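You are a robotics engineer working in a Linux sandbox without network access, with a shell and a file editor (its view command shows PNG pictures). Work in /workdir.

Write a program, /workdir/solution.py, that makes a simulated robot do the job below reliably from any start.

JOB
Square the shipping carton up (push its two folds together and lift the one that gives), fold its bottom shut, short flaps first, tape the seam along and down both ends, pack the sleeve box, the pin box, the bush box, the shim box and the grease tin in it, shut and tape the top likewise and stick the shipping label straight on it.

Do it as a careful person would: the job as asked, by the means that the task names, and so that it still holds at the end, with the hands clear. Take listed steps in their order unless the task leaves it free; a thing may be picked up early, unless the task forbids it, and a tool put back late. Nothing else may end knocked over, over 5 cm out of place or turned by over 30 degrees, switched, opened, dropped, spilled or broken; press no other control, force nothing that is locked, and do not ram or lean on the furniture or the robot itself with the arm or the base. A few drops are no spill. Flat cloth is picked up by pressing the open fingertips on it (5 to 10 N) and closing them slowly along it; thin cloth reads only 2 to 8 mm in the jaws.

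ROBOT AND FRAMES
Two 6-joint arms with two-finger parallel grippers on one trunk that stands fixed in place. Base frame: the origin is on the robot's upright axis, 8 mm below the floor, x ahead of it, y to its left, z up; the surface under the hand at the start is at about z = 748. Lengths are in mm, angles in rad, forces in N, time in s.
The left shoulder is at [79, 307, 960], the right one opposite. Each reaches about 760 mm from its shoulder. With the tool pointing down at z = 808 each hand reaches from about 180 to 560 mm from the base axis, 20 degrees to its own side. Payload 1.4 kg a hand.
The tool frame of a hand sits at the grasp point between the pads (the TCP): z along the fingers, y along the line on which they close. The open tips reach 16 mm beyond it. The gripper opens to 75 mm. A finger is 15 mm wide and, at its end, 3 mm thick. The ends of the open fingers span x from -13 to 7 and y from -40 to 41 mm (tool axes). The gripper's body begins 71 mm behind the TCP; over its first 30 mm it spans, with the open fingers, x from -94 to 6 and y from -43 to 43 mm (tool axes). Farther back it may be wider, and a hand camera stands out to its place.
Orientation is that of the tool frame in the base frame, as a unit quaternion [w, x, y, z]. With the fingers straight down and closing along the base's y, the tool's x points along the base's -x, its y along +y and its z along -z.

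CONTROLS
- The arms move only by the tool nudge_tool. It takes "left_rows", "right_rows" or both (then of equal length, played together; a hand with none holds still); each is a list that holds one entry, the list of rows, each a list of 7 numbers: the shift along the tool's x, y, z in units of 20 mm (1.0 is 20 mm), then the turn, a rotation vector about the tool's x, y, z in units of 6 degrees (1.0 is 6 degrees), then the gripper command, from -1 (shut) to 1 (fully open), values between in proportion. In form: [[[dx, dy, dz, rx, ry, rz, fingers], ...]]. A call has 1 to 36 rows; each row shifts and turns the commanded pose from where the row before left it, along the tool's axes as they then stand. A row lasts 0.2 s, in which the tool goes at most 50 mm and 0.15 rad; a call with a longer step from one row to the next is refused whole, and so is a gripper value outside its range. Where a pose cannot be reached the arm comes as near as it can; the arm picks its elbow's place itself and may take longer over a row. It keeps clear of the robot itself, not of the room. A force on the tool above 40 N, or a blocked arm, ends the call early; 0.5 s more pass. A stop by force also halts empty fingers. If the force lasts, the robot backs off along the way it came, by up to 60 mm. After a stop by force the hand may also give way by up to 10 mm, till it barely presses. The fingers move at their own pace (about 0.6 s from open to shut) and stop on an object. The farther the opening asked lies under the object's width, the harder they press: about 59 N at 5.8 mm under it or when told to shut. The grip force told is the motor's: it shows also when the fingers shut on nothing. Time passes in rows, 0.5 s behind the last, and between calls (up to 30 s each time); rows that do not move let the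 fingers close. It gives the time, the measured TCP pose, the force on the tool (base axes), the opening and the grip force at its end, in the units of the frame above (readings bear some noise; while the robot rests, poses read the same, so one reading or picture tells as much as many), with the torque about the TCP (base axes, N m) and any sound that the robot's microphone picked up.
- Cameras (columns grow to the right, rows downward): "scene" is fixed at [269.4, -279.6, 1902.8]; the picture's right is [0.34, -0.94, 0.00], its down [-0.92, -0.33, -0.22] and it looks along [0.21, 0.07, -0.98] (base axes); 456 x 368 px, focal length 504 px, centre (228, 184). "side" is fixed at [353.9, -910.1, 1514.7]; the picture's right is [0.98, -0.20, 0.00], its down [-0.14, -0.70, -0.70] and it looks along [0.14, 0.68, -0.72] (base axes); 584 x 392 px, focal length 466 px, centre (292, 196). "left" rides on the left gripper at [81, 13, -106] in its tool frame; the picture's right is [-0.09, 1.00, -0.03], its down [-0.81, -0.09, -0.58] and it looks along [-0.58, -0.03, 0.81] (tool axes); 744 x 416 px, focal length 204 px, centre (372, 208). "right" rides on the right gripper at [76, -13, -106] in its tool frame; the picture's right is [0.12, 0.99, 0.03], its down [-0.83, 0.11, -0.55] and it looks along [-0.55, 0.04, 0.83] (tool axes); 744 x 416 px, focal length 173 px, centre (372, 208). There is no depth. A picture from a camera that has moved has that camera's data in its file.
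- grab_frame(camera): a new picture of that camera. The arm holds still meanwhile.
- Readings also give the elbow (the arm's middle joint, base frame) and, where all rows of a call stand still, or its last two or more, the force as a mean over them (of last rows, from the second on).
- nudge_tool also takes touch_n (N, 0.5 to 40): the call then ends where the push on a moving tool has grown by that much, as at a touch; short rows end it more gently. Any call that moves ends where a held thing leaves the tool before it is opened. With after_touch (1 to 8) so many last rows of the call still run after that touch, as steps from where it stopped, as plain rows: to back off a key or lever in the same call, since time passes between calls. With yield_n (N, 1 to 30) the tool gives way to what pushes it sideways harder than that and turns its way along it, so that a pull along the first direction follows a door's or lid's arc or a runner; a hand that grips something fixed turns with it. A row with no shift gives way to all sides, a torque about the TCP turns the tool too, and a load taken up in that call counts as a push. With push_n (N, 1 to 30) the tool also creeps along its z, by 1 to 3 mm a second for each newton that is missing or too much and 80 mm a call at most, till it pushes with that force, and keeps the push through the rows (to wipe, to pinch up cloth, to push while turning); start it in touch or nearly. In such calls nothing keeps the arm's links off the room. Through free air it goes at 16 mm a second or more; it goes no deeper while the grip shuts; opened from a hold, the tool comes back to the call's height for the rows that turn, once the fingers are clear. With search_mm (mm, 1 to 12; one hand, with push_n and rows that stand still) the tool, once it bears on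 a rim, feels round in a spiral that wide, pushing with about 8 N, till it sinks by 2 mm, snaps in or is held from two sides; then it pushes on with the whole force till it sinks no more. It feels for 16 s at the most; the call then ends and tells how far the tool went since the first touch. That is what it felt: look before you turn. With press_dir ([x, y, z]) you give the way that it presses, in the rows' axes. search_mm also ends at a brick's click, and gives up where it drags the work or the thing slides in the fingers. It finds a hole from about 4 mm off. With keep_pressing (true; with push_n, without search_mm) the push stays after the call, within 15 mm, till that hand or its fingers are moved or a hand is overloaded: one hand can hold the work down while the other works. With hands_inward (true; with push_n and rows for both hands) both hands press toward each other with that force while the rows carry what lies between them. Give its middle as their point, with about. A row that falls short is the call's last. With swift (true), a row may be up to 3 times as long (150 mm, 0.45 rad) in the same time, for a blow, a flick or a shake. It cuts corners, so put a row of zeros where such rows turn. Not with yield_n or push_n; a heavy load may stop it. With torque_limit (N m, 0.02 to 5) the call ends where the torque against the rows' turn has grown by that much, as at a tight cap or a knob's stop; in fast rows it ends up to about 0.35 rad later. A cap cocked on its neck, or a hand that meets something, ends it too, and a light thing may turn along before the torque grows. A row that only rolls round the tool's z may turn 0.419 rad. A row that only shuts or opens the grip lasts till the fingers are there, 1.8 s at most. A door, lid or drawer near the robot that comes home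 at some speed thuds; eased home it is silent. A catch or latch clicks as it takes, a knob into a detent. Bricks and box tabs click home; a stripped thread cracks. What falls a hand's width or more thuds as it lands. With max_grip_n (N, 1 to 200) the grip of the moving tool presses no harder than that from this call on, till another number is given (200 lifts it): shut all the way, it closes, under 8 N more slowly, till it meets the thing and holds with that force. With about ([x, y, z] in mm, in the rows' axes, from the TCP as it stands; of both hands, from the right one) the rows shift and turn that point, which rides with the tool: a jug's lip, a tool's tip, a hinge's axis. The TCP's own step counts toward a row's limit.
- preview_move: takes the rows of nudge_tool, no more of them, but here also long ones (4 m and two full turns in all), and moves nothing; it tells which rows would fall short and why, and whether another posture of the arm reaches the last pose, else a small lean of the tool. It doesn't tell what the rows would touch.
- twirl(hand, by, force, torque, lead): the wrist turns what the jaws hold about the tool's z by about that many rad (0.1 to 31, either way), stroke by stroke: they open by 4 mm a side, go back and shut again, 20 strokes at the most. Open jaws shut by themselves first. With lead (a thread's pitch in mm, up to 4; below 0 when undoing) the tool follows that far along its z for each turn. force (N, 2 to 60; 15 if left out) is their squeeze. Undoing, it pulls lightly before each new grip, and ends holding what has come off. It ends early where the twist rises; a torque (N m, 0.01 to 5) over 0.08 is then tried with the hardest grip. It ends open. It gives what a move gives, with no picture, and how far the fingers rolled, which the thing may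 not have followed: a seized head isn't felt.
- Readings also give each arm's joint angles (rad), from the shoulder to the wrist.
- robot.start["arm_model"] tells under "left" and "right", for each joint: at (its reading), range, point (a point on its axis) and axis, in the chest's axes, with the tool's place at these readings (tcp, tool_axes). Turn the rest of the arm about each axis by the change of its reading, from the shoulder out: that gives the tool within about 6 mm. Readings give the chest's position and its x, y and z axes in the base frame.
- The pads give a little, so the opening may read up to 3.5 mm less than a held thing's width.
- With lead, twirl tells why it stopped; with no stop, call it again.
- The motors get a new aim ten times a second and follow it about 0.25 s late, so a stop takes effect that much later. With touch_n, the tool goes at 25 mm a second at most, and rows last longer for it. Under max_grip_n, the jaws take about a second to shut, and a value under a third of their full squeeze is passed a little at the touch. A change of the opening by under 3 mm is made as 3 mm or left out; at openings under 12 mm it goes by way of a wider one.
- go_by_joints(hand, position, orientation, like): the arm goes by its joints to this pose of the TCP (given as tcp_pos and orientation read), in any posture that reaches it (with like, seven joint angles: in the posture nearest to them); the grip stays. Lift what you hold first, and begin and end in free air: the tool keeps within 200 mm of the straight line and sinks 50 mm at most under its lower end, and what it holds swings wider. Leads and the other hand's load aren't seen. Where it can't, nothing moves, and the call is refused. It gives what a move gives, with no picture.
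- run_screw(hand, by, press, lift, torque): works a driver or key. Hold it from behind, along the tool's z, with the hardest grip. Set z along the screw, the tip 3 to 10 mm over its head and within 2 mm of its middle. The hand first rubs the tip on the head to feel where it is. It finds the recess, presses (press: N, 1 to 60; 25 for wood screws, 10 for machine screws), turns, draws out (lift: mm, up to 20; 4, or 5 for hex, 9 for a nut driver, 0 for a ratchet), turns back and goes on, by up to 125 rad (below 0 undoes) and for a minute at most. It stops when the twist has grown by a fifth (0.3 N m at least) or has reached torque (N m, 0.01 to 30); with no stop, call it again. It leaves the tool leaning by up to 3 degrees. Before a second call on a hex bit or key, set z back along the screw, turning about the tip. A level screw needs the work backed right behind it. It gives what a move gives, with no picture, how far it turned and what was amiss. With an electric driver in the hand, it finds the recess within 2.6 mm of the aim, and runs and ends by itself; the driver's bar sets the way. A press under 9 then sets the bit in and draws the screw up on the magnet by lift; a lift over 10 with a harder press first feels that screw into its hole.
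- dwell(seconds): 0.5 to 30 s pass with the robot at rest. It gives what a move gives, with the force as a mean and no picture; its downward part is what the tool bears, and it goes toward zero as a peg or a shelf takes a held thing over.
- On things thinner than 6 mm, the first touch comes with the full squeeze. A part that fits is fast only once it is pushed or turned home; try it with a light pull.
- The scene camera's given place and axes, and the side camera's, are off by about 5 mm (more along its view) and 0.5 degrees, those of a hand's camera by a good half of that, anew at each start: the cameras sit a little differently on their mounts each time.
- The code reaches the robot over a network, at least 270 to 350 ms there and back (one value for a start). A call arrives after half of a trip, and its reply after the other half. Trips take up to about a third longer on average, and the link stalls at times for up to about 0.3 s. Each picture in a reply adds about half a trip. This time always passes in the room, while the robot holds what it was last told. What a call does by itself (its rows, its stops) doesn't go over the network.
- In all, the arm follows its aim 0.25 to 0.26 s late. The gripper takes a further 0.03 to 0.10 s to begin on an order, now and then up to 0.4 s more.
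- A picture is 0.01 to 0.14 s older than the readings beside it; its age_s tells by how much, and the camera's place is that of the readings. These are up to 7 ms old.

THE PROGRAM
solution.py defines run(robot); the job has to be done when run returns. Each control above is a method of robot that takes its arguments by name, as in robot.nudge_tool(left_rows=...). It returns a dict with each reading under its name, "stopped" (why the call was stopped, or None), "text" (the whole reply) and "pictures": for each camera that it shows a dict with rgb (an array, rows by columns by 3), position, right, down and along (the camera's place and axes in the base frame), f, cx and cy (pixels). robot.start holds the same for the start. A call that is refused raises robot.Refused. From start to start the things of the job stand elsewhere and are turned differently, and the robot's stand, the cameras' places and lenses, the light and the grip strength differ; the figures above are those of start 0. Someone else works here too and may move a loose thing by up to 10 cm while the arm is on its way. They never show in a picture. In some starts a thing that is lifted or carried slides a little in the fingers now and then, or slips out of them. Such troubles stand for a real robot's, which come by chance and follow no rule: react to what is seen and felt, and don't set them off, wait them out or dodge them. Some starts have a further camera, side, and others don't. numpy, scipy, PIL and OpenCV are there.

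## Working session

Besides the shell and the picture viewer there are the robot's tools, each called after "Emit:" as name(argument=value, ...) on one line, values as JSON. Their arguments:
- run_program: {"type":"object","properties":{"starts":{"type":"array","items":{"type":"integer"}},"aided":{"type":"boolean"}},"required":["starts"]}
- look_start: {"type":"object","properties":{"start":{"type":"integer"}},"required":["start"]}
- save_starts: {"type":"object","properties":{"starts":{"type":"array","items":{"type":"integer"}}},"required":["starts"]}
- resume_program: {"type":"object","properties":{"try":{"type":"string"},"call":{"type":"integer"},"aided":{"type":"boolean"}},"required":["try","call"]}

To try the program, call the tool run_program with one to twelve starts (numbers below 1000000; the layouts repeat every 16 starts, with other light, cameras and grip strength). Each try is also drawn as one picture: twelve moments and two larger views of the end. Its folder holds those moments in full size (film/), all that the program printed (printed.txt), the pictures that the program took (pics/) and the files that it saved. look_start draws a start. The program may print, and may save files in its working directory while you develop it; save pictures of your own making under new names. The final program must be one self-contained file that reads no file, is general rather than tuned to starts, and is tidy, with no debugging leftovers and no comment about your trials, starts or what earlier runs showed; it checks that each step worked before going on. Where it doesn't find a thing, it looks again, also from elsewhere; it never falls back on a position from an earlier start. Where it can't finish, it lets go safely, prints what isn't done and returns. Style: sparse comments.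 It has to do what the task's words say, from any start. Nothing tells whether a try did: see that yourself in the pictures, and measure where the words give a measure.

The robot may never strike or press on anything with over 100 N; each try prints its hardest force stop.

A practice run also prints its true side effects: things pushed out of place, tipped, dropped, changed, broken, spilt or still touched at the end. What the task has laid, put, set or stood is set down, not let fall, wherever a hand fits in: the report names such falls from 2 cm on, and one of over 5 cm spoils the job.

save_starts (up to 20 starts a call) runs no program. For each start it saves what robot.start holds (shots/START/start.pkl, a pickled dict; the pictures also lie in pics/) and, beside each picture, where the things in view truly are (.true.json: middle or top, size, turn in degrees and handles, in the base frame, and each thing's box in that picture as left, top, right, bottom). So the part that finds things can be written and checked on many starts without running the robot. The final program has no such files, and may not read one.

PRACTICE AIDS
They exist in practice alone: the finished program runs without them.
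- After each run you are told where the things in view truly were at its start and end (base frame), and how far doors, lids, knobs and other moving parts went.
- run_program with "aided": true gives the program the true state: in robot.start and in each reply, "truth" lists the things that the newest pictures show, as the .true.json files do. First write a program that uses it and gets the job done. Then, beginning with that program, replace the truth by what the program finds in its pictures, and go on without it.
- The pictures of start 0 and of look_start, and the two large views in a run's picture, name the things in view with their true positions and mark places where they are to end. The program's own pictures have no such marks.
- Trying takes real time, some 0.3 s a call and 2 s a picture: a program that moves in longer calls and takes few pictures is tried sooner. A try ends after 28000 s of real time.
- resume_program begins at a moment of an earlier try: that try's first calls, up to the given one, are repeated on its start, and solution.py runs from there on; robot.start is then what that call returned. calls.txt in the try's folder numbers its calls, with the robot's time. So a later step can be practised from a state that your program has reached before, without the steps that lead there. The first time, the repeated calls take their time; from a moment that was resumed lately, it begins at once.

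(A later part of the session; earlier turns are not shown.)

```bash
cd /workdir; python3 -c "
import json,glob
names={}
for i in range(16):
    th={}
    for f in glob.glob(f'shots/{i}/pics/*.true.json'):
        for t in json.load(open(f))['things']:
            th[t['name']]=t
    print('---',i)
    for n in ['shipping carton','shipping carton inside','shipping carton back wall','shipping carton left wall','shipping label','label feeder','red tape gun','sleeve box','pin box','bush box','shim box','grease tin']:
        if n in th: print({k:v for k,v in th[n].items() if k not in('box','moves','shut_open','tilt')})
"
```

```text
--- 0
{'name': 'shipping carton inside', 'top': [496.0, -296.0, 826.0], 'size': [208.0, 138.0], 'yaw': -112.0}
{'name': 'shipping carton back wall', 'centre': [480.0, -451.0, 758.0], 'axis': [-0.93, 0.37, 0.0], 'pivot': [440.0, -553.0, 757.0], 'now': 178.0}
{'name': 'shipping carton left wall', 'centre': [549.0, -279.0, 756.0], 'axis': [-0.93, 0.37, 0.0], 'pivot': [521.0, -349.0, 757.0], 'now': 2.0}
{'name': 'shipping label', 'centre': [618.0, -21.0, 823.0], 'size': [76.0, 114.0, 0.0], 'yaw': -89.0, 'foot_top_z': [822.0, 823.0]}
{'name': 'sleeve box', 'centre': [539.0, -131.0, 762.0], 'size': [86.0, 52.0, 28.0], 'yaw': 173.0, 'foot_top_z': [748.0, 776.0]}
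{'name': 'pin box', 'centre': [407.0, 14.0, 762.0], 'size': [86.0, 44.0, 28.0], 'yaw': -2.0, 'foot_top_z': [748.0, 776.0]}
{'name': 'bush box', 'centre': [411.0, 147.0, 764.0], 'size': [66.0, 52.0, 32.0], 'yaw': 132.0, 'foot_top_z': [748.0, 780.0]}
{'name': 'shim box', 'centre': [615.0, 108.0, 761.0], 'size': [60.0, 44.0, 26.0], 'yaw': -66.0, 'foot_top_z': [748.0, 774.0]}
{'name': 'grease tin', 'centre': [473.0, -54.0, 762.0], 'size': [52.0, 52.0, 28.0], 'yaw': -70.0, 'foot_top_z': [748.0, 776.0]}
--- 1
{'name': 'shipping carton', 'centre': [389.0, -196.0, 737.0], 'size': [220.0, 96.0, 4.0], 'yaw': -102.0, 'foot_top_z': [735.0, 739.0]}
{'name': 'shipping carton inside', 'top': [347.0, -187.0, 814.0], 'size': [208.0, 138.0], 'yaw': -102.0}
{'name': 'shipping carton back wall', 'centre': [358.0, -342.0, 746.0], 'axis': [-0.98, 0.2, 0.0], 'pivot': [336.0, -450.0, 744.0], 'now': 178.0}
{'name': 'shipping carton left wall', 'centre': [396.0, -161.0, 744.0], 'axis': [-0.98, 0.2, 0.0], 'pivot': [381.0, -235.0, 744.0], 'now': 2.0}
{'name': 'shipping label', 'centre': [517.0, 45.0, 810.0], 'size': [76.0, 114.0, 0.0], 'yaw': -87.0, 'foot_top_z': [810.0, 811.0]}
{'name': 'sleeve box', 'centre': [451.0, 171.0, 749.0], 'size': [87.0, 53.0, 28.0], 'yaw': -138.0, 'foot_top_z': [735.0, 764.0]}
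{'name': 'pin box', 'centre': [298.0, 66.0, 749.0], 'size': [87.0, 45.0, 28.0], 'yaw': 98.0, 'foot_top_z': [735.0, 764.0]}
{'name': 'bush box', 'centre': [386.0, -1.0, 751.0], 'size': [67.0, 53.0, 32.0], 'yaw': -170.0, 'foot_top_z': [735.0, 768.0]}
{'name': 'shim box', 'centre': [313.0, 209.0, 748.0], 'size': [61.0, 45.0, 26.0], 'yaw': -15.0, 'foot_top_z': [735.0, 762.0]}
{'name': 'grease tin', 'centre': [382.0, 96.0, 751.0], 'size': [50.0, 50.0, 32.0], 'yaw': -1.0, 'foot_top_z': [735.0, 767.0]}
--- 2
{'name': 'shipping carton', 'centre': [452.0, -118.0, 738.0], 'size': [220.0, 96.0, 4.0], 'yaw': -111.0, 'foot_top_z': [736.0, 740.0]}
{'name': 'shipping carton inside', 'top': [413.0, -103.0, 815.0], 'size': [208.0, 138.0], 'yaw': -111.0}
{'name': 'shipping carton back wall', 'centre': [397.0, -258.0, 747.0], 'axis': [-0.93, 0.36, 0.0], 'pivot': [357.0, -360.0, 745.0], 'now': 178.0}
{'name': 'shipping carton left wall', 'centre': [465.0, -85.0, 744.0], 'axis': [-0.93, 0.36, 0.0], 'pivot': [437.0, -155.0, 745.0], 'now': 2.0}
{'name': 'shipping label', 'centre': [599.0, 92.0, 811.0], 'size': [76.0, 114.0, 0.0], 'yaw': -94.0, 'foot_top_z': [811.0, 812.0]}
{'name': 'label feeder', 'centre': [625.0, 90.0, 774.0], 'size': [120.0, 118.0, 75.0], 'yaw': -94.0, 'foot_top_z': [736.0, 811.0]}
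{'name': 'sleeve box', 'centre': [364.0, 115.0, 750.0], 'size': [84.0, 51.0, 27.0], 'yaw': -141.0, 'foot_top_z': [736.0, 764.0]}
{'name': 'pin box', 'centre': [502.0, 46.0, 750.0], 'size': [84.0, 43.0, 27.0], 'yaw': 117.0, 'foot_top_z': [736.0, 764.0]}
{'name': 'bush box', 'centre': [391.0, 256.0, 752.0], 'size': [65.0, 51.0, 31.0], 'yaw': -5.0, 'foot_top_z': [736.0, 767.0]}
{'name': 'shim box', 'centre': [544.0, 218.0, 749.0], 'size': [59.0, 43.0, 25.0], 'yaw': 162.0, 'foot_top_z': [736.0, 762.0]}
{'name': 'grease tin', 'centre': [460.0, 213.0, 752.0], 'size': [51.0, 51.0, 32.0], 'yaw': -175.0, 'foot_top_z': [736.0, 768.0]}
--- 3
{'name': 'shipping carton', 'centre': [473.0, -289.0, 747.0], 'size': [220.0, 96.0, 4.0], 'yaw': -96.0, 'foot_top_z': [745.0, 749.0]}
{'name': 'shipping carton inside', 'top': [432.0, -285.0, 824.0], 'size': [208.0, 138.0], 'yaw': -96.0}
{'name': 'shipping carton back wall', 'centre': [459.0, -438.0, 756.0], 'axis': [-1.0, 0.1, 0.0], 'pivot': [448.0, -547.0, 754.0], 'now': 178.0}
{'name': 'shipping carton left wall', 'centre': [477.0, -254.0, 753.0], 'axis': [-1.0, 0.1, 0.0], 'pivot': [470.0, -328.0, 754.0], 'now': 2.0}
{'name': 'shipping label', 'centre': [621.0, -55.0, 820.0], 'size': [76.0, 114.0, 0.0], 'yaw': -68.0, 'foot_top_z': [820.0, 821.0]}
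{'name': 'sleeve box', 'centre': [374.0, -108.0, 758.0], 'size': [80.0, 48.0, 26.0], 'yaw': 51.0, 'foot_top_z': [745.0, 771.0]}
{'name': 'pin box', 'centre': [400.0, 45.0, 758.0], 'size': [80.0, 41.0, 26.0], 'yaw': 171.0, 'foot_top_z': [745.0, 771.0]}
{'name': 'bush box', 'centre': [559.0, 116.0, 760.0], 'size': [62.0, 48.0, 30.0], 'yaw': -34.0, 'foot_top_z': [745.0, 775.0]}
{'name': 'shim box', 'centre': [371.0, 155.0, 757.0], 'size': [56.0, 41.0, 24.0], 'yaw': -122.0, 'foot_top_z': [745.0, 769.0]}
{'name': 'grease tin', 'centre': [493.0, 13.0, 760.0], 'size': [53.0, 53.0, 30.0], 'yaw': -44.0, 'foot_top_z': [745.0, 775.0]}
--- 4
{'name': 'shipping carton', 'centre': [514.0, -278.0, 736.0], 'size': [220.0, 96.0, 4.0], 'yaw': -103.0, 'foot_top_z': [734.0, 737.0]}
{'name': 'shipping carton inside', 'top': [473.0, -268.0, 812.0], 'size': [208.0, 138.0], 'yaw': -103.0}
{'name': 'shipping carton back wall', 'centre': [480.0, -424.0, 745.0], 'axis': [-0.97, 0.23, 0.0], 'pivot': [454.0, -531.0, 743.0], 'now': 178.0}
{'name': 'shipping carton left wall', 'centre': [523.0, -244.0, 742.0], 'axis': [-0.97, 0.23, 0.0], 'pivot': [505.0, -317.0, 743.0], 'now': 2.0}
{'name': 'shipping label', 'centre': [689.0, 29.0, 809.0], 'size': [76.0, 114.0, 0.0], 'yaw': -90.0, 'foot_top_z': [808.0, 810.0]}
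{'name': 'sleeve box', 'centre': [499.0, -81.0, 749.0], 'size': [92.0, 56.0, 30.0], 'yaw': -20.0, 'foot_top_z': [734.0, 764.0]}
{'name': 'pin box', 'centre': [578.0, 187.0, 749.0], 'size': [92.0, 47.0, 30.0], 'yaw': 3.0, 'foot_top_z': [734.0, 764.0]}
{'name': 'bush box', 'centre': [423.0, 118.0, 751.0], 'size': [70.0, 56.0, 34.0], 'yaw': -154.0, 'foot_top_z': [734.0, 768.0]}
{'name': 'shim box', 'centre': [528.0, 56.0, 748.0], 'size': [64.0, 47.0, 28.0], 'yaw': 34.0, 'foot_top_z': [734.0, 762.0]}
{'name': 'grease tin', 'centre': [566.0, -31.0, 749.0], 'size': [47.0, 47.0, 30.0], 'yaw': 101.0, 'foot_top_z': [734.0, 764.0]}
--- 5
{'name': 'shipping carton', 'centre': [347.0, -76.0, 751.0], 'size': [220.0, 96.0, 4.0], 'yaw': -85.0, 'foot_top_z': [749.0, 753.0]}
{'name': 'shipping carton inside', 'top': [305.0, -80.0, 828.0], 'size': [208.0, 138.0], 'yaw': -85.0}
{'name': 'shipping carton back wall', 'centre': [360.0, -226.0, 760.0], 'axis': [-1.0, -0.08, 0.0], 'pivot': [369.0, -335.0, 758.0], 'now': 178.0}
{'name': 'shipping carton left wall', 'centre': [344.0, -41.0, 757.0], 'axis': [-1.0, -0.08, 0.0], 'pivot': [350.0, -116.0, 758.0], 'now': 2.0}
{'name': 'shipping label', 'centre': [432.0, 133.0, 824.0], 'size': [76.0, 114.0, 0.0], 'yaw': -79.0, 'foot_top_z': [824.0, 825.0]}
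{'name': 'label feeder', 'centre': [457.0, 138.0, 787.0], 'size': [120.0, 118.0, 75.0], 'yaw': -79.0, 'foot_top_z': [749.0, 824.0]}
{'name': 'sleeve box', 'centre': [289.0, 115.0, 764.0], 'size': [89.0, 54.0, 29.0], 'yaw': -4.0, 'foot_top_z': [749.0, 778.0]}
{'name': 'pin box', 'centre': [309.0, 198.0, 764.0], 'size': [89.0, 45.0, 29.0], 'yaw': 24.0, 'foot_top_z': [749.0, 778.0]}
{'name': 'bush box', 'centre': [371.0, 390.0, 766.0], 'size': [68.0, 54.0, 33.0], 'yaw': 45.0, 'foot_top_z': [749.0, 782.0]}
{'name': 'shim box', 'centre': [406.0, 299.0, 762.0], 'size': [62.0, 45.0, 27.0], 'yaw': -170.0, 'foot_top_z': [749.0, 776.0]}
{'name': 'grease tin', 'centre': [262.0, 263.0, 764.0], 'size': [53.0, 53.0, 30.0], 'yaw': -141.0, 'foot_top_z': [749.0, 779.0]}
--- 6
{'name': 'shipping carton', 'centre': [510.0, -92.0, 750.0], 'size': [220.0, 96.0, 4.0], 'yaw': -80.0, 'foot_top_z': [748.0, 751.0]}
{'name': 'shipping carton inside', 'top': [469.0, -99.0, 826.0], 'size': [208.0, 138.0], 'yaw': -80.0}
{'name': 'shipping carton back wall', 'centre': [538.0, -239.0, 759.0], 'axis': [-0.98, -0.18, 0.0], 'pivot': [558.0, -347.0, 757.0], 'now': 178.0}
{'name': 'shipping carton left wall', 'centre': [504.0, -57.0, 756.0], 'axis': [-0.98, -0.18, 0.0], 'pivot': [518.0, -131.0, 757.0], 'now': 2.0}
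{'name': 'shipping label', 'centre': [667.0, 138.0, 823.0], 'size': [76.0, 114.0, 0.0], 'yaw': -92.0, 'foot_top_z': [822.0, 824.0]}
{'name': 'sleeve box', 'centre': [406.0, 142.0, 762.0], 'size': [87.0, 53.0, 28.0], 'yaw': -83.0, 'foot_top_z': [748.0, 776.0]}
{'name': 'pin box', 'centre': [507.0, 183.0, 762.0], 'size': [87.0, 44.0, 28.0], 'yaw': 64.0, 'foot_top_z': [748.0, 776.0]}
{'name': 'bush box', 'centre': [390.0, 277.0, 764.0], 'size': [67.0, 53.0, 32.0], 'yaw': 160.0, 'foot_top_z': [748.0, 780.0]}
{'name': 'shim box', 'centre': [563.0, 117.0, 761.0], 'size': [61.0, 44.0, 26.0], 'yaw': 174.0, 'foot_top_z': [748.0, 774.0]}
{'name': 'grease tin', 'centre': [547.0, 291.0, 763.0], 'size': [52.0, 52.0, 31.0], 'yaw': 33.0, 'foot_top_z': [748.0, 779.0]}
--- 7
{'name': 'shipping carton', 'centre': [420.0, -171.0, 732.0], 'size': [220.0, 96.0, 4.0], 'yaw': -89.0, 'foot_top_z': [730.0, 734.0]}
{'name': 'shipping carton inside', 'top': [378.0, -172.0, 809.0], 'size': [208.0, 138.0], 'yaw': -89.0}
{'name': 'shipping carton back wall', 'centre': [422.0, -321.0, 741.0], 'axis': [-1.0, -0.01, 0.0], 'pivot': [423.0, -431.0, 739.0], 'now': 178.0}
{'name': 'shipping carton left wall', 'centre': [419.0, -136.0, 739.0], 'axis': [-1.0, -0.01, 0.0], 'pivot': [420.0, -211.0, 740.0], 'now': 2.0}
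{'name': 'shipping label', 'centre': [575.0, 121.0, 806.0], 'size': [76.0, 114.0, 0.0], 'yaw': -85.0, 'foot_top_z': [805.0, 806.0]}
{'name': 'label feeder', 'centre': [601.0, 123.0, 768.0], 'size': [120.0, 118.0, 75.0], 'yaw': -85.0, 'foot_top_z': [730.0, 805.0]}
{'name': 'sleeve box', 'centre': [406.0, 61.0, 744.0], 'size': [82.0, 50.0, 27.0], 'yaw': -161.0, 'foot_top_z': [730.0, 757.0]}
{'name': 'pin box', 'centre': [397.0, 159.0, 744.0], 'size': [82.0, 42.0, 27.0], 'yaw': -80.0, 'foot_top_z': [730.0, 757.0]}
{'name': 'bush box', 'centre': [484.0, 234.0, 746.0], 'size': [63.0, 50.0, 31.0], 'yaw': 162.0, 'foot_top_z': [730.0, 761.0]}
{'name': 'shim box', 'centre': [304.0, 177.0, 743.0], 'size': [57.0, 42.0, 25.0], 'yaw': -47.0, 'foot_top_z': [730.0, 755.0]}
{'name': 'grease tin', 'centre': [305.0, 94.0, 746.0], 'size': [52.0, 52.0, 32.0], 'yaw': 114.0, 'foot_top_z': [730.0, 762.0]}
--- 8
{'name': 'shipping carton inside', 'top': [488.0, -92.0, 822.0], 'size': [208.0, 138.0], 'yaw': -105.0}
{'name': 'shipping carton back wall', 'centre': [490.0, -248.0, 754.0], 'axis': [-0.97, 0.26, 0.0], 'pivot': [461.0, -354.0, 752.0], 'now': 178.0}
{'name': 'shipping carton left wall', 'centre': [538.0, -69.0, 752.0], 'axis': [-0.97, 0.26, 0.0], 'pivot': [518.0, -142.0, 753.0], 'now': 2.0}
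{'name': 'shipping label', 'centre': [732.0, 102.0, 819.0], 'size': [76.0, 114.0, 0.0], 'yaw': -60.0, 'foot_top_z': [818.0, 819.0]}
{'name': 'sleeve box', 'centre': [582.0, 61.0, 757.0], 'size': [85.0, 52.0, 28.0], 'yaw': 64.0, 'foot_top_z': [743.0, 771.0]}
{'name': 'pin box', 'centre': [452.0, 152.0, 757.0], 'size': [85.0, 44.0, 28.0], 'yaw': 93.0, 'foot_top_z': [743.0, 771.0]}
{'name': 'bush box', 'centre': [462.0, 59.0, 759.0], 'size': [65.0, 52.0, 32.0], 'yaw': -179.0, 'foot_top_z': [743.0, 775.0]}
{'name': 'shim box', 'centre': [529.0, 276.0, 756.0], 'size': [59.0, 44.0, 26.0], 'yaw': 32.0, 'foot_top_z': [743.0, 769.0]}
{'name': 'grease tin', 'centre': [654.0, 263.0, 759.0], 'size': [52.0, 52.0, 32.0], 'yaw': 18.0, 'foot_top_z': [743.0, 775.0]}
--- 9
{'name': 'shipping carton', 'centre': [510.0, -198.0, 742.0], 'size': [220.0, 96.0, 4.0], 'yaw': -76.0, 'foot_top_z': [740.0, 744.0]}
{'name': 'shipping carton inside', 'top': [470.0, -209.0, 819.0], 'size': [208.0, 138.0], 'yaw': -76.0}
{'name': 'shipping carton back wall', 'centre': [547.0, -344.0, 751.0], 'axis': [-0.97, -0.24, 0.0], 'pivot': [573.0, -451.0, 749.0], 'now': 178.0}
{'name': 'shipping carton left wall', 'centre': [502.0, -164.0, 749.0], 'axis': [-0.97, -0.24, 0.0], 'pivot': [520.0, -237.0, 750.0], 'now': 2.0}
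{'name': 'shipping label', 'centre': [579.0, 40.0, 816.0], 'size': [76.0, 114.0, 0.0], 'yaw': -74.0, 'foot_top_z': [815.0, 816.0]}
{'name': 'label feeder', 'centre': [604.0, 47.0, 778.0], 'size': [120.0, 118.0, 75.0], 'yaw': -74.0, 'foot_top_z': [740.0, 815.0]}
{'name': 'sleeve box', 'centre': [391.0, 7.0, 754.0], 'size': [84.0, 51.0, 27.0], 'yaw': 149.0, 'foot_top_z': [740.0, 768.0]}
{'name': 'pin box', 'centre': [339.0, 101.0, 754.0], 'size': [84.0, 43.0, 27.0], 'yaw': -10.0, 'foot_top_z': [740.0, 768.0]}
{'name': 'bush box', 'centre': [364.0, 198.0, 756.0], 'size': [65.0, 51.0, 31.0], 'yaw': 12.0, 'foot_top_z': [740.0, 772.0]}
{'name': 'shim box', 'centre': [470.0, 105.0, 753.0], 'size': [59.0, 43.0, 25.0], 'yaw': -93.0, 'foot_top_z': [740.0, 766.0]}
{'name': 'grease tin', 'centre': [489.0, -14.0, 756.0], 'size': [48.0, 48.0, 30.0], 'yaw': -78.0, 'foot_top_z': [740.0, 771.0]}
--- 10
{'name': 'shipping carton', 'centre': [459.0, -211.0, 747.0], 'size': [220.0, 96.0, 4.0], 'yaw': -78.0, 'foot_top_z': [745.0, 748.0]}
{'name': 'shipping carton inside', 'top': [418.0, -220.0, 823.0], 'size': [208.0, 138.0], 'yaw': -78.0}
{'name': 'shipping carton back wall', 'centre': [491.0, -357.0, 756.0], 'axis': [-0.98, -0.21, 0.0], 'pivot': [515.0, -465.0, 754.0], 'now': 178.0}
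{'name': 'shipping carton left wall', 'centre': [452.0, -176.0, 753.0], 'axis': [-0.98, -0.21, 0.0], 'pivot': [468.0, -250.0, 754.0], 'now': 2.0}
{'name': 'shipping label', 'centre': [599.0, 51.0, 820.0], 'size': [76.0, 114.0, 0.0], 'yaw': -91.0, 'foot_top_z': [819.0, 821.0]}
{'name': 'sleeve box', 'centre': [384.0, 128.0, 759.0], 'size': [88.0, 53.0, 29.0], 'yaw': -108.0, 'foot_top_z': [745.0, 773.0]}
{'name': 'pin box', 'centre': [414.0, 221.0, 759.0], 'size': [88.0, 45.0, 29.0], 'yaw': -4.0, 'foot_top_z': [745.0, 773.0]}
{'name': 'bush box', 'centre': [375.0, -12.0, 761.0], 'size': [67.0, 53.0, 33.0], 'yaw': 80.0, 'foot_top_z': [745.0, 777.0]}
{'name': 'shim box', 'centre': [562.0, 192.0, 758.0], 'size': [61.0, 45.0, 26.0], 'yaw': -158.0, 'foot_top_z': [745.0, 771.0]}
{'name': 'grease tin', 'centre': [514.0, -18.0, 761.0], 'size': [52.0, 52.0, 32.0], 'yaw': -13.0, 'foot_top_z': [745.0, 777.0]}
--- 11
{'name': 'shipping carton', 'centre': [452.0, -324.0, 736.0], 'size': [220.0, 96.0, 4.0], 'yaw': -99.0, 'foot_top_z': [734.0, 738.0]}
{'name': 'shipping carton inside', 'top': [411.0, -317.0, 813.0], 'size': [208.0, 138.0], 'yaw': -99.0}
{'name': 'shipping carton back wall', 'centre': [428.0, -472.0, 745.0], 'axis': [-0.99, 0.16, 0.0], 'pivot': [410.0, -580.0, 743.0], 'now': 178.0}
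{'name': 'shipping carton left wall', 'centre': [458.0, -289.0, 743.0], 'axis': [-0.99, 0.16, 0.0], 'pivot': [446.0, -363.0, 743.0], 'now': 2.0}
{'name': 'shipping label', 'centre': [613.0, -49.0, 809.0], 'size': [76.0, 114.0, 0.0], 'yaw': -95.0, 'foot_top_z': [809.0, 810.0]}
{'name': 'sleeve box', 'centre': [344.0, -115.0, 748.0], 'size': [85.0, 51.0, 28.0], 'yaw': -22.0, 'foot_top_z': [734.0, 762.0]}
{'name': 'pin box', 'centre': [356.0, -5.0, 748.0], 'size': [85.0, 43.0, 28.0], 'yaw': -13.0, 'foot_top_z': [734.0, 762.0]}
{'name': 'bush box', 'centre': [387.0, 83.0, 750.0], 'size': [65.0, 51.0, 31.0], 'yaw': 176.0, 'foot_top_z': [734.0, 766.0]}
{'name': 'shim box', 'centre': [513.0, 121.0, 747.0], 'size': [59.0, 43.0, 26.0], 'yaw': 78.0, 'foot_top_z': [734.0, 760.0]}
{'name': 'grease tin', 'centre': [465.0, -124.0, 750.0], 'size': [48.0, 48.0, 31.0], 'yaw': -170.0, 'foot_top_z': [734.0, 765.0]}
--- 12
{'name': 'shipping carton', 'centre': [515.0, -272.0, 741.0], 'size': [220.0, 96.0, 4.0], 'yaw': -108.0, 'foot_top_z': [740.0, 743.0]}
{'name': 'shipping carton inside', 'top': [475.0, -259.0, 818.0], 'size': [208.0, 138.0], 'yaw': -108.0}
{'name': 'shipping carton back wall', 'centre': [468.0, -414.0, 750.0], 'axis': [-0.95, 0.31, 0.0], 'pivot': [434.0, -519.0, 749.0], 'now': 178.0}
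{'name': 'shipping carton left wall', 'centre': [526.0, -239.0, 748.0], 'axis': [-0.95, 0.31, 0.0], 'pivot': [502.0, -310.0, 749.0], 'now': 2.0}
{'name': 'shipping label', 'centre': [605.0, -46.0, 815.0], 'size': [76.0, 114.0, 0.0], 'yaw': -94.0, 'foot_top_z': [814.0, 815.0]}
{'name': 'sleeve box', 'centre': [403.0, -51.0, 754.0], 'size': [91.0, 55.0, 30.0], 'yaw': -31.0, 'foot_top_z': [740.0, 769.0]}
{'name': 'pin box', 'centre': [361.0, 77.0, 754.0], 'size': [91.0, 47.0, 30.0], 'yaw': 43.0, 'foot_top_z': [740.0, 769.0]}
{'name': 'bush box', 'centre': [452.0, 43.0, 757.0], 'size': [70.0, 55.0, 34.0], 'yaw': -81.0, 'foot_top_z': [740.0, 774.0]}
{'name': 'shim box', 'centre': [524.0, 59.0, 753.0], 'size': [64.0, 47.0, 28.0], 'yaw': 9.0, 'foot_top_z': [740.0, 767.0]}
{'name': 'grease tin', 'centre': [633.0, -161.0, 754.0], 'size': [54.0, 54.0, 30.0], 'yaw': 27.0, 'foot_top_z': [740.0, 769.0]}
--- 13
{'name': 'shipping carton', 'centre': [320.0, -278.0, 733.0], 'size': [220.0, 96.0, 4.0], 'yaw': -86.0, 'foot_top_z': [731.0, 735.0]}
{'name': 'shipping carton inside', 'top': [278.0, -281.0, 810.0], 'size': [208.0, 138.0], 'yaw': -86.0}
{'name': 'shipping carton back wall', 'centre': [331.0, -428.0, 742.0], 'axis': [-1.0, -0.07, 0.0], 'pivot': [338.0, -537.0, 740.0], 'now': 178.0}
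{'name': 'shipping carton left wall', 'centre': [318.0, -243.0, 740.0], 'axis': [-1.0, -0.07, 0.0], 'pivot': [323.0, -318.0, 741.0], 'now': 2.0}
{'name': 'shipping label', 'centre': [522.0, -1.0, 807.0], 'size': [76.0, 114.0, 0.0], 'yaw': -99.0, 'foot_top_z': [806.0, 807.0]}
{'name': 'sleeve box', 'centre': [295.0, 148.0, 745.0], 'size': [83.0, 50.0, 27.0], 'yaw': 82.0, 'foot_top_z': [731.0, 758.0]}
{'name': 'pin box', 'centre': [274.0, -9.0, 745.0], 'size': [83.0, 42.0, 27.0], 'yaw': -126.0, 'foot_top_z': [731.0, 758.0]}
{'name': 'bush box', 'centre': [305.0, -85.0, 747.0], 'size': [64.0, 50.0, 31.0], 'yaw': -161.0, 'foot_top_z': [731.0, 762.0]}
{'name': 'shim box', 'centre': [399.0, 52.0, 744.0], 'size': [58.0, 42.0, 25.0], 'yaw': 124.0, 'foot_top_z': [731.0, 756.0]}
{'name': 'grease tin', 'centre': [394.0, 139.0, 745.0], 'size': [54.0, 54.0, 28.0], 'yaw': -50.0, 'foot_top_z': [731.0, 759.0]}
--- 14
{'name': 'shipping carton inside', 'top': [521.0, -104.0, 809.0], 'size': [208.0, 138.0], 'yaw': -139.0}
{'name': 'shipping carton back wall', 'centre': [436.0, -234.0, 742.0], 'axis': [-0.66, 0.76, 0.0], 'pivot': [353.0, -306.0, 740.0], 'now': 178.0}
{'name': 'shipping label', 'centre': [691.0, 65.0, 806.0], 'size': [76.0, 114.0, 0.0], 'yaw': -81.0, 'foot_top_z': [805.0, 807.0]}
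{'name': 'red tape gun', 'centre': [515.0, -566.0, 760.0], 'size': [307.0, 125.0, 58.0], 'yaw': 58.0, 'foot_top_z': [731.0, 789.0], 'handles': [[480.0, -655.0, 760.0]]}
{'name': 'sleeve box', 'centre': [386.0, 37.0, 746.0], 'size': [92.0, 56.0, 30.0], 'yaw': 12.0, 'foot_top_z': [731.0, 761.0]}
{'name': 'pin box', 'centre': [517.0, 218.0, 746.0], 'size': [92.0, 47.0, 30.0], 'yaw': 42.0, 'foot_top_z': [731.0, 761.0]}
{'name': 'bush box', 'centre': [377.0, -60.0, 748.0], 'size': [71.0, 56.0, 34.0], 'yaw': -61.0, 'foot_top_z': [731.0, 765.0]}
{'name': 'shim box', 'centre': [374.0, 175.0, 745.0], 'size': [65.0, 47.0, 28.0], 'yaw': 177.0, 'foot_top_z': [731.0, 759.0]}
{'name': 'grease tin', 'centre': [551.0, 60.0, 745.0], 'size': [51.0, 51.0, 29.0], 'yaw': -4.0, 'foot_top_z': [731.0, 760.0]}
--- 15
{'name': 'shipping carton inside', 'top': [467.0, -161.0, 816.0], 'size': [208.0, 138.0], 'yaw': -105.0}
{'name': 'shipping carton back wall', 'centre': [470.0, -317.0, 748.0], 'axis': [-0.97, 0.26, 0.0], 'pivot': [442.0, -424.0, 746.0], 'now': 178.0}
{'name': 'shipping carton left wall', 'centre': [517.0, -138.0, 746.0], 'axis': [-0.97, 0.26, 0.0], 'pivot': [498.0, -211.0, 747.0], 'now': 2.0}
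{'name': 'shipping label', 'centre': [561.0, 33.0, 813.0], 'size': [76.0, 114.0, 0.0], 'yaw': -92.0, 'foot_top_z': [812.0, 813.0]}
{'name': 'sleeve box', 'centre': [316.0, -39.0, 753.0], 'size': [92.0, 56.0, 30.0], 'yaw': -126.0, 'foot_top_z': [737.0, 768.0]}
{'name': 'pin box', 'centre': [378.0, 89.0, 753.0], 'size': [92.0, 47.0, 30.0], 'yaw': 8.0, 'foot_top_z': [737.0, 768.0]}
{'name': 'bush box', 'centre': [392.0, 238.0, 755.0], 'size': [71.0, 56.0, 34.0], 'yaw': -2.0, 'foot_top_z': [737.0, 772.0]}
{'name': 'shim box', 'centre': [538.0, 181.0, 751.0], 'size': [65.0, 47.0, 28.0], 'yaw': -29.0, 'foot_top_z': [737.0, 765.0]}
{'name': 'grease tin', 'centre': [413.0, 13.0, 753.0], 'size': [53.0, 53.0, 32.0], 'yaw': 114.0, 'foot_top_z': [737.0, 769.0]}
```

Emit:
look_start(start=6)

```text
time_s: 0.0
left_tcp_pos: [329.2, 219.8, 962.0]
left_orientation: [0.002, 0.004, 1.0, 0.003]
left_ft_force: [0.4, 0.3, -0.2]
left_moment: [-0.01, 0.0, -0.04]
left_finger_gap: 75.0
left_grip_force: 0.1
left_joint angles: [0.255, 0.194, 0.0, 1.682, 1.26, 1.578, 0.246]
left_elbow: [127.8, 282.1, 1219.0]
right_tcp_pos: [262.0, -77.3, 994.6]
right_orientation: [0.003, -0.006, 1.0, -0.005]
right_ft_force: [-0.4, -0.4, 0.4]
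right_moment: [0.02, -0.01, -0.01]
right_finger_gap: 75.0
right_grip_force: 0.0
right_joint angles: [0.742, 0.234, 0.0, 1.504, 1.405, 1.581, 0.73]
right_elbow: [119.9, -244.9, 1217.1]
chest position: [0.0, 0.1, 960.1]
chest axes: [[1.0, 0.0, 0.0], [0.0, 1.0, 0.0], [0.0, 0.0, 1.0]]
pictures: runs/002_start6/pics/000_scene.png, runs/002_start6/pics/000_right.png, runs/002_start6/pics/000_left.png, runs/002_start6/pics/000_side.png
```

```bash
cd /workdir; python3 -c "
import pickle, numpy as np, cv2
ims=[]
for i in range(16):
    s=pickle.load(open(f'shots/{i}/start.pkl','rb'))
    ims.append(s['pictures']['side']['rgb'])
g=np.vstack([np.hstack(ims[r*3:r*3+3]) for r in range(3)])
cv2.imwrite(f'v/all_side.png',g[:,:,::-1])
"
```

```text
(no output)
```

View /workdir/v/all_side.png

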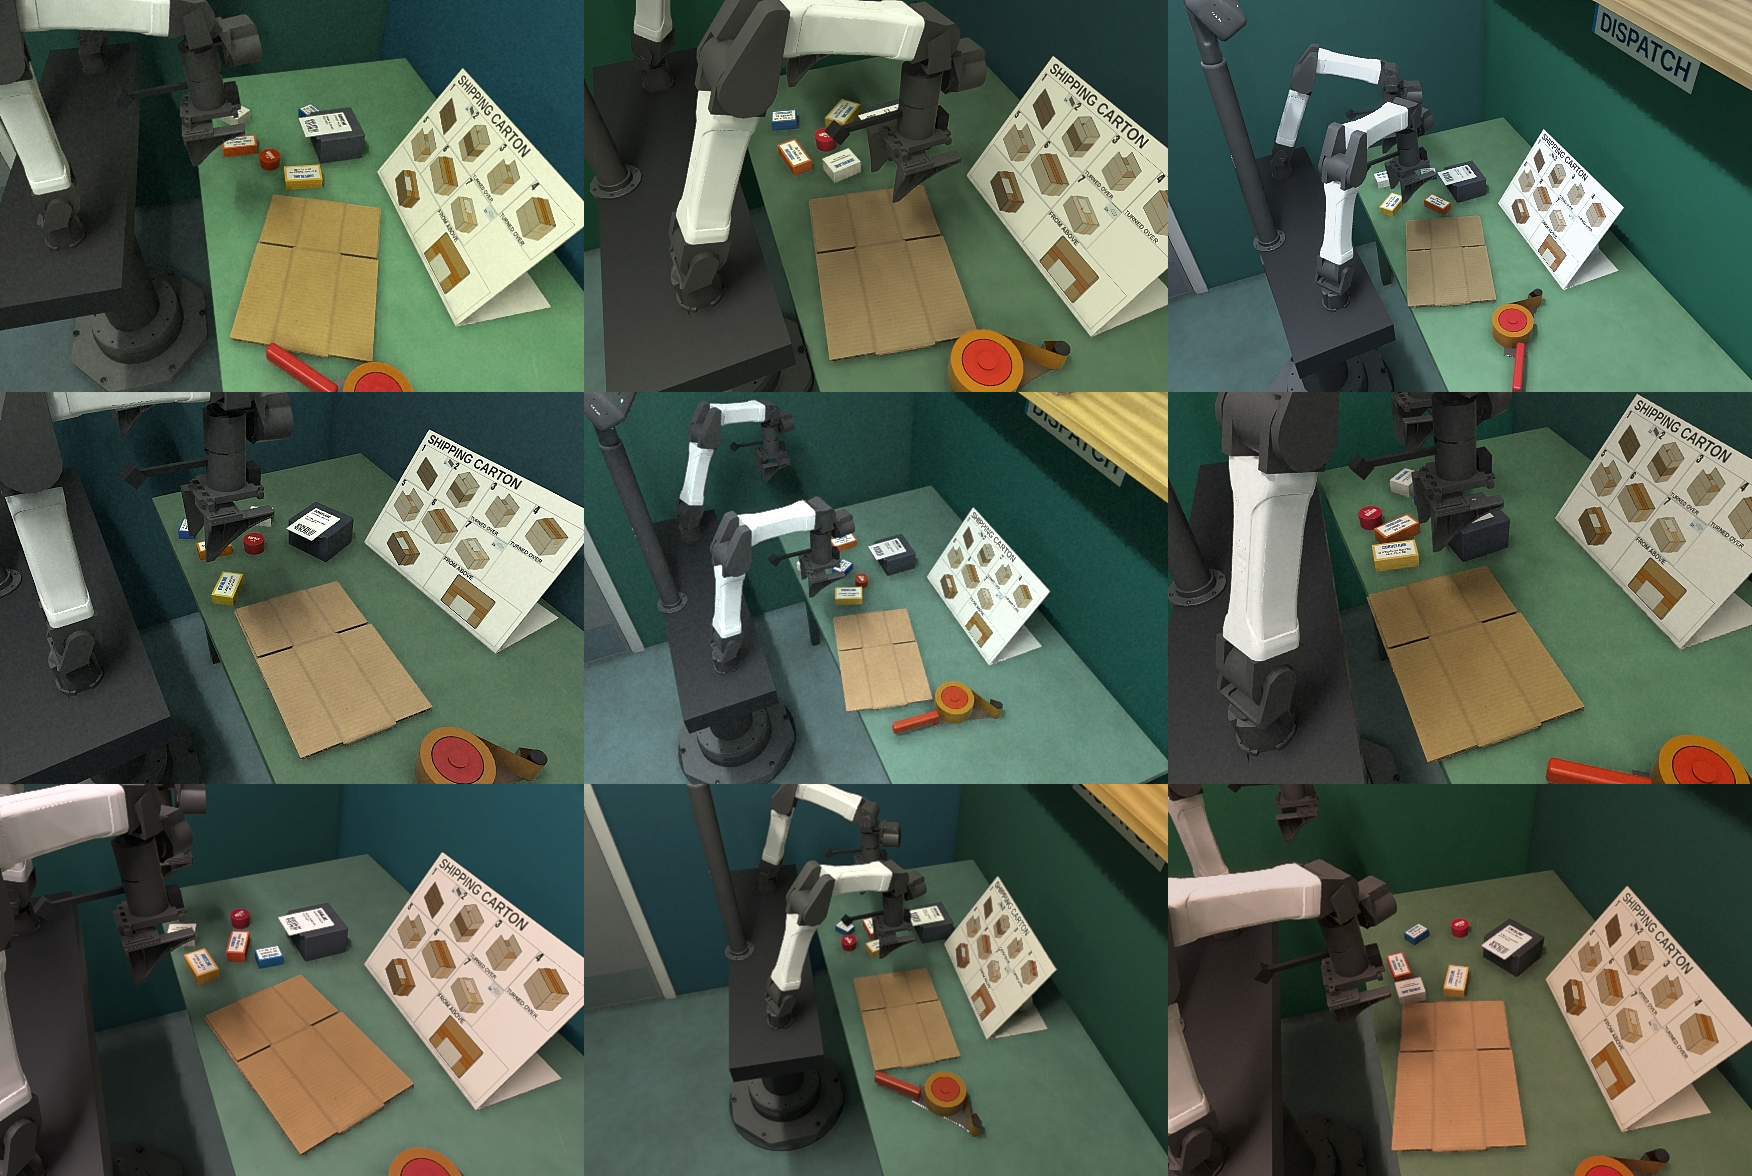

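```bash
cd /workdir; cat > solution.py <<'EOF'
import numpy as np, time, os, json
def run(robot):
    print(os.getcwd(), os.listdir('.'))
    print([k for k in robot.start])
    print(json.dumps(robot.start.get('truth'))[:6000])
    def show(r):
        print(r['text']); print('pics', list(r['pictures']), 'truth' in r, time.time()); print()
    r = robot.nudge_tool(right_rows=[[[0,0,0,0,0,0,1]]]); show(r)
    for i in range(3):
        r = robot.nudge_tool(right_rows=[[[0,-1,0,0,0,0,1]]*5]); show(r)
    for i in range(3):
        r = robot.nudge_tool(right_rows=[[[0,0,0,0,0,0,1]]]); print(r['right_tcp_pos'], r['right_orientation'], r['right_ft_force'], r['time_s'])
    for i in range(6):
        r = robot.nudge_tool(right_rows=[[[0,0,-0.1,0,0,0,1]]]); print(r['right_tcp_pos'], r['right_orientation'], r['right_ft_force'], r['time_s'])
    for i in range(6):
        r = robot.nudge_tool(right_rows=[[[0,0,0.1,0,0,0,1]]]); print(r['right_tcp_pos'], r['right_orientation'], r['right_ft_force'], r['time_s'])
    r = robot.preview_move(right_rows=[[[-5,0,0,0,0,0,1]]*6]); print(r)
    r = robot.grab_frame(camera='right'); show(r)
    print(json.dumps(r.get('truth'))[:6000])
    r = robot.grab_frame(camera='scene'); print(time.time())
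    r = robot.dwell(seconds=1); show(r)
EOF
```

```text
(no output)
```

Emit:
run_program(starts=[6], aided=true)

```text
start 6: the program ran to its end; ended at 26 s after 23 calls; force stops 0; side effects: none; picture: runs/003_start6/film.png
truly, at the start (base frame, mm): shipping carton middle [510.0, -92.0, 750.0], turned -80.0 degrees; sleeve box middle [406.0, 142.0, 762.0], turned -83.0 degrees; shipping carton inside top [469.0, -99.0, 826.0], turned -80.0 degrees; pin box middle [507.0, 183.0, 762.0], turned 64.0 degrees; bush box middle [390.0, 277.0, 764.0], turned 160.0 degrees; shim box middle [563.0, 117.0, 761.0], turned 174.0 degrees; grease tin middle [547.0, 291.0, 763.0], turned 33.0 degrees; shipping label middle [667.0, 138.0, 823.0], turned -92.0 degrees; shipping carton left bottom flap middle [423.0, -72.0, 756.0], turned to 0.0 degrees (shut 90.0, open 0.0); shipping carton front bottom flap middle [426.0, -107.0, 750.0], turned to 0.0 degrees (shut 90.0, open 0.0); shipping carton left wall middle [504.0, -57.0, 756.0], turned to 2.0 degrees (shut 90.0, open 0.0); shipping carton back bottom flap middle [453.0, -255.0, 759.0], turned to 0.0 degrees (shut 90.0, open 0.0); shipping carton right bottom flap middle [463.0, -289.0, 752.0], turned to -0.0 degrees (shut 90.0, open 0.0); shipping carton back wall middle [538.0, -239.0, 759.0], turned to 178.0 degrees (shut 90.0, open 0.0); shipping carton left top flap middle [585.0, -42.0, 756.0], turned to 0.0 degrees (shut 90.0, open 0.0); shipping carton front top flap middle [595.0, -76.0, 750.0], turned to 0.0 degrees (shut 90.0, open 0.0)
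truly, at the end (base frame, mm): shipping carton middle [510.0, -92.0, 750.0], turned -80.0 degrees; sleeve box middle [406.0, 142.0, 762.0], turned -83.0 degrees; shipping carton inside top [469.0, -99.0, 826.0], turned -80.0 degrees; pin box middle [507.0, 183.0, 762.0], turned 64.0 degrees; bush box middle [390.0, 277.0, 764.0], turned 160.0 degrees; shim box middle [563.0, 117.0, 761.0], turned 174.0 degrees; grease tin middle [547.0, 291.0, 763.0], turned 33.0 degrees; shipping label middle [667.0, 138.0, 823.0], turned -92.0 degrees; shipping carton back bottom flap middle [453.0, -255.0, 759.0], turned to 0.0 degrees (shut 90.0, open 0.0); shipping carton right bottom flap middle [463.0, -289.0, 752.0], turned to -0.0 degrees (shut 90.0, open 0.0); shipping carton left bottom flap middle [423.0, -72.0, 756.0], turned to 0.0 degrees (shut 90.0, open 0.0); shipping carton right wall middle [544.0, -274.0, 752.0], turned to 2.0 degrees (shut 90.0, open 0.0); shipping carton left wall middle [504.0, -57.0, 756.0], turned to 2.0 degrees (shut 90.0, open 0.0); shipping carton back wall middle [538.0, -239.0, 759.0], turned to 178.0 degrees (shut 90.0, open 0.0); red tape gun middle [538.0, -492.0, 777.0], turned -19.0 degrees; shipping carton front bottom flap middle [426.0, -107.0, 750.0], turned to 0.0 degrees (shut 90.0, open 0.0)
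truly, parts that move: shipping carton left bottom flap turns from 90 (shut) to 0 (open) degrees: 0 at the start, 0 to 0 on the way, 0 at the end; shipping carton front bottom flap turns from 90 (shut) to 0 (open) degrees: 0 at the start, 0 to 0 on the way, 0 at the end; shipping carton left wall turns from 90 (shut) to 0 (open) degrees: 2 at the start, 2 to 2 on the way, 2 at the end; shipping carton back bottom flap turns from 90 (shut) to 0 (open) degrees: 0 at the start, 0 to 0 on the way, 0 at the end; shipping carton right bottom flap turns from 90 (shut) to 0 (open) degrees: -0 at the start, -0 to -0 on the way, -0 at the end; shipping carton back wall turns from 90 (shut) to 0 (open) degrees: 178 at the start, 178 to 178 on the way, 178 at the end; shipping carton left top flap turns from 90 (shut) to 0 (open) degrees: 0 at the start, 0 to 0 on the way, 0 at the end; shipping carton front top flap turns from 90 (shut) to 0 (open) degrees: 0 at the start, 0 to 0 on the way, 0 at the end
bottom flap", "centre": [453.0, -255.0, 759.0], "handles": [[430.0, -295.0, 759.0]], "moves": "turns", "axis": [0.18, -0.98, 0.0], "pivot": [490.0, -248.0, 759.0], "now": 0.0, "shut_open": [90.0, 0.0]}, {"name": "shipping carton right bottom flap", "centre": [463.0, -289.0, 752.0], "handles": [[429.0, -270.0, 752.0]], "moves": "turns", "axis": [-0.18, 0.98, -0.03], "pivot": [501.0, -282.0, 752.0], "now": -0.0, "shut_open": [90.0, 0.0]}, {"name": "shipping carton left bottom flap", "centre": [423.0, -72.0, 756.0], "handles": [[398.0, -101.0, 757.0]], "moves": "turns", "axis": [0.18, -0.98, 0.03], "pivot": [461.0, -65.0, 756.0], "now": 0.0, "shut_open": [90.0, 0.0]}, {"name": "shipping carton right wall", "centre": [544.0, -274.0, 752.0], "moves": "turns", "axis": [-0.98, -0.18, 0.0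], "pivot": [531.0, -200.0, 751.0], "now": 2.0, "shut_open": [90.0, 0.0]}, {"name": "shipping carton left wall", "centre": [504.0, -57.0, 756.0], "moves": "turns", "axis": [-0.98, -0.18, 0.0], "pivot": [518.0, -131.0, 757.0], "now": 2.0, "shut_open": [90.0, 0.0]}, {"name": "shipping carton back wall", "centre": [538.0, -239.0, 759.0], "moves": "turns", "axis": [-0.98, -0.18, 0.0], "pivot": [558.0, -347.0, 757.0], "now": 178.0, "shut_open": [90.0, 0.0]}, {"name": "red tape gun", "centre": [538.0, -492.0, 777.0], "size": [307.0, 125.0, 58.0], "yaw": -19.0, "tilt": 0, "foot_top_z": [748.0, 806.0], "handles": [[444.0, -478.0, 777.0]]}, {"name": "shipping carton front bottom flap", "centre": [426.0, -107.0, 750.0], "handles": [[390.0, -78.0, 750.0]], "moves": "turns", "axis": [-0.18, 0.98, 0.0], "pivot": [463.0, -100.0, 750.0], "now": 0.0, "shut_open": [90.0, 0.0]}]
1799070348.3365457
time_s: 25.8
left_tcp_pos: [329.3, 220.0, 962.0]
left_orientation: [0.004, 0.003, 1.0, 0.003]
left_ft_force: [0.4, -0.5, 0.3]
left_mean force: [-0.15, 0.18, -0.19]
left_moment: [-0.03, -0.03, 0.02]
left_finger_gap: 75.0
left_grip_force: 0.1
left_joint angles: [0.253, 0.192, 0.0, 1.682, 1.26, 1.578, 0.246]
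left_elbow: [127.8, 282.1, 1219.0]
right_tcp_pos: [265.8, -377.5, 1002.1]
right_orientation: [0.007, -0.005, 1.0, -0.011]
right_ft_force: [0.6, 1.0, 1.5]
right_mean force: [1.21, 0.56, 2.23]
right_moment: [-0.08, 0.08, -0.02]
right_finger_gap: 75.0
right_grip_force: 0.1
right_joint angles: [-0.288, -0.056, 0.0, 1.791, 1.388, 1.588, -0.298]
right_elbow: [64.9, -301.2, 1224.1]
chest position: [0.0, 0.1, 960.1]
chest axes: [[1.0, 0.0, 0.0], [0.0, 1.0, 0.0], [0.0, 0.0, 1.0]]
pics [] True 1799070349.7738252
```

```bash
cd /workdir; ls -R runs/003_start6; grep -v "^left_\|^chest" runs/003_start6/printed.txt | cut -c1-400; cat runs/003_start6/calls.txt | cut -c1-200 | head -8
```

```text
runs/003_start6:
calls.txt
film
film.png
pics
printed.txt
solution.py

runs/003_start6/film:
00_0s.png
01_7s.png
02_7s.png
03_12s.png
04_12s.png
05_17s.png
06_17s.png
07_22s.png
08_22s.png
09_24s.png
10_24s.png
11_26s.png

runs/003_start6/pics:
000_left.json
000_left.png
000_right.json
000_right.png
000_scene.json
000_scene.png
000_side.json
000_side.png
025_right.json
025_right.png
026_scene.json
026_scene.png
/workdir/runs/003_start6 ['.link', 'solution.py', 'printed.txt', 'pics']
['stopped', 'text', 'time_s', 'left_tcp_pos', 'left_orientation', 'left_ft_force', 'left_moment', 'left_finger_gap', 'left_grip_force', 'left_joint angles', 'left_elbow', 'right_tcp_pos', 'right_orientation', 'right_ft_force', 'right_moment', 'right_finger_gap', 'right_grip_force', 'right_joint angles', 'right_elbow', 'chest position', 'chest axes', 'truth', 'pictures', 'arm_model']
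[{"name": "shipping carton", "centre": [510.0, -92.0, 750.0], "size": [220.0, 96.0, 4.0], "yaw": -80.0, "tilt": 0, "foot_top_z": [748.0, 751.0]}, {"name": "sleeve box", "centre": [406.0, 142.0, 762.0], "size": [87.0, 53.0, 28.0], "yaw": -83.0, "tilt": 0, "foot_top_z": [748.0, 776.0]}, {"name": "shipping carton inside", "top": [469.0, -99.0, 826.0], "size": [208.0, 138.0], "yaw": -80.0}, {"name": "
time_s: 0.9
right_tcp_pos: [261.9, -77.2, 994.6]
right_orientation: [0.003, -0.006, 1.0, -0.005]
right_ft_force: [-0.6, 0.1, -0.5]
right_mean force: [0.02, -0.26, -0.03]
right_moment: [0.0, -0.01, 0.02]
right_finger_gap: 75.0
right_grip_force: 0.1
right_joint angles: [0.744, 0.234, 0.0, 1.504, 1.405, 1.581, 0.73]
right_elbow: [119.9, -244.9, 1217.1]
right joints allow a turn about the tool's z of: [1.222, -2.967]
pics [] True 1799070334.0287619

time_s: 2.8
right_tcp_pos: [263.6, -175.1, 995.4]
right_orientation: [-0.003, 0.002, 1.0, -0.009]
right_ft_force: [3.1, 2.8, 1.9]
right_moment: [-0.02, 0.02, -0.07]
right_finger_gap: 75.0
right_grip_force: 0.0
right_joint angles: [0.475, 0.031, 0.0, 1.733, 1.389, 1.585, 0.478]
right_elbow: [85.0, -287.0, 1224.0]
right joints allow a turn about the tool's z of: [1.571, -2.618]
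pics [] True 1799070335.0102315

time_s: 4.7
right_tcp_pos: [266.4, -275.9, 996.7]
right_orientation: [-0.001, 0.003, 1.0, -0.009]
right_ft_force: [3.7, 0.8, 3.5]
right_moment: [-0.03, 0.04, -0.02]
right_finger_gap: 75.0
right_grip_force: 0.1
right_joint angles: [0.106, -0.073, 0.0, 1.831, 1.388, 1.588, 0.113]
right_elbow: [59.9, -299.8, 1223.0]
right joints allow a turn about the tool's z of: [2.094, -2.269]
pics [] True 1799070336.1837442

time_s: 6.5
right_tcp_pos: [259.9, -374.6, 996.6]
right_orientation: [-0.004, 0.003, 1.0, -0.008]
right_ft_force: [-3.0, 1.7, -3.1]
right_moment: [-0.04, 0.05, -0.04]
right_finger_gap: 75.0
right_grip_force: 0.0
right_joint angles: [-0.286, -0.061, 0.0, 1.82, 1.386, 1.588, -0.279]
right_elbow: [64.1, -301.0, 1223.8]
right joints allow a turn about the tool's z of: [2.443, -1.745]
pics [] True 1799070337.344721

[259.9, -375.3, 996.5] [-0.004, -0.004, 1.0, -0.008] [-3.0, 1.6, -1.8] 7.6
[260.0, -375.3, 996.5] [-0.004, -0.004, 1.0, -0.008] [-3.3, 1.3, -3.2] 8.7
[260.0, -375.3, 996.5] [-0.004, -0.004, 1.0, -0.008] [-3.0, 0.8, -2.3] 9.7
[261.8, -375.8, 998.3] [-0.001, -0.004, 1.0, -0.009] [-3.5, 2.0, -2.7] 10.8
[263.1, -376.3, 999.7] [0.002, -0.004, 1.0, -0.01] [-3.6, 1.7, -2.4] 11.8
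[263.8, -376.5, 1001.7] [0.003, -0.004, 1.0, -0.01] [-2.9, 1.9, -2.6] 12.9
[263.8, -376.5, 1003.7] [0.003, -0.005, 1.0, -0.01] [-3.4, 2.0, -3.4] 14.0
[263.7, -376.7, 1006.0] [0.004, -0.005, 1.0, -0.01] [-3.1, 1.8, -2.2] 15.0
[263.2, -376.5, 1007.6] [0.003, -0.005, 1.0, -0.01] [-2.7, 2.5, -3.1] 16.1
[263.5, -376.6, 1008.1] [0.004, -0.005, 1.0, -0.01] [-1.8, 0.9, -1.2] 17.2
[263.9, -376.5, 1007.8] [0.004, -0.005, 1.0, -0.01] [-1.1, 1.3, 0.8] 18.2
[264.7, -377.0, 1007.5] [0.005, -0.005, 1.0, -0.011] [0.9, 1.1, 1.1] 19.3
[265.6, -377.2, 1006.2] [0.007, -0.005, 1.0, -0.011] [0.9, 0.1, 2.2] 20.4
[266.0, -377.4, 1004.4] [0.008, -0.005, 1.0, -0.011] [0.5, 1.7, 1.8] 21.4
[265.5, -377.4, 1002.2] [0.006, -0.005, 1.0, -0.01] [1.8, 2.3, 1.8] 22.5
{'stopped': None, 'text': 'right hand would fall short: row 2, 3, 4, 5, 6 (row 2: joint 4 at its end (1 is at the shoulder); short by 49.0 mm and 0.0 rad; no clear posture reaches the last pose from here)', 'right hand would fall short': 'row 2, 3, 4, 5, 6 (row 2: joint 4 at its end (1 is at the shoulder); short by 49.0 mm and 0.0 rad; no clear posture reaches the last pose from here)', 'truth': [
taken
pics ['right'] True 1799070347.7176309

[{"name": "shipping carton", "centre": [510.0, -92.0, 750.0], "size": [220.0, 96.0, 4.0], "yaw": -80.0, "tilt": 0, "foot_top_z": [748.0, 751.0]}, {"name": "sleeve box", "centre": [406.0, 142.0, 762.0], "size": [87.0, 53.0, 28.0], "yaw": -83.0, "tilt": 0, "foot_top_z": [748.0, 776.0]}, {"name": "shipping carton inside", "top": [469.0, -99.0, 826.0], "size": [208.0, 138.0], "yaw": -80.0}, {"name": "
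1799070348.3365457
time_s: 25.8
right_tcp_pos: [265.8, -377.5, 1002.1]
right_orientation: [0.007, -0.005, 1.0, -0.011]
right_ft_force: [0.6, 1.0, 1.5]
right_mean force: [1.21, 0.56, 2.23]
right_moment: [-0.08, 0.08, -0.02]
right_finger_gap: 75.0
right_grip_force: 0.1
right_joint angles: [-0.288, -0.056, 0.0, 1.791, 1.388, 1.588, -0.298]
right_elbow: [64.9, -301.2, 1224.1]
pics [] True 1799070349.7738252

1 0.9 s nudge_tool
2 2.8 s nudge_tool
3 4.7 s nudge_tool
4 6.5 s nudge_tool
5 7.6 s nudge_tool
6 8.7 s nudge_tool
7 9.7 s nudge_tool
8 10.8 s nudge_tool
```

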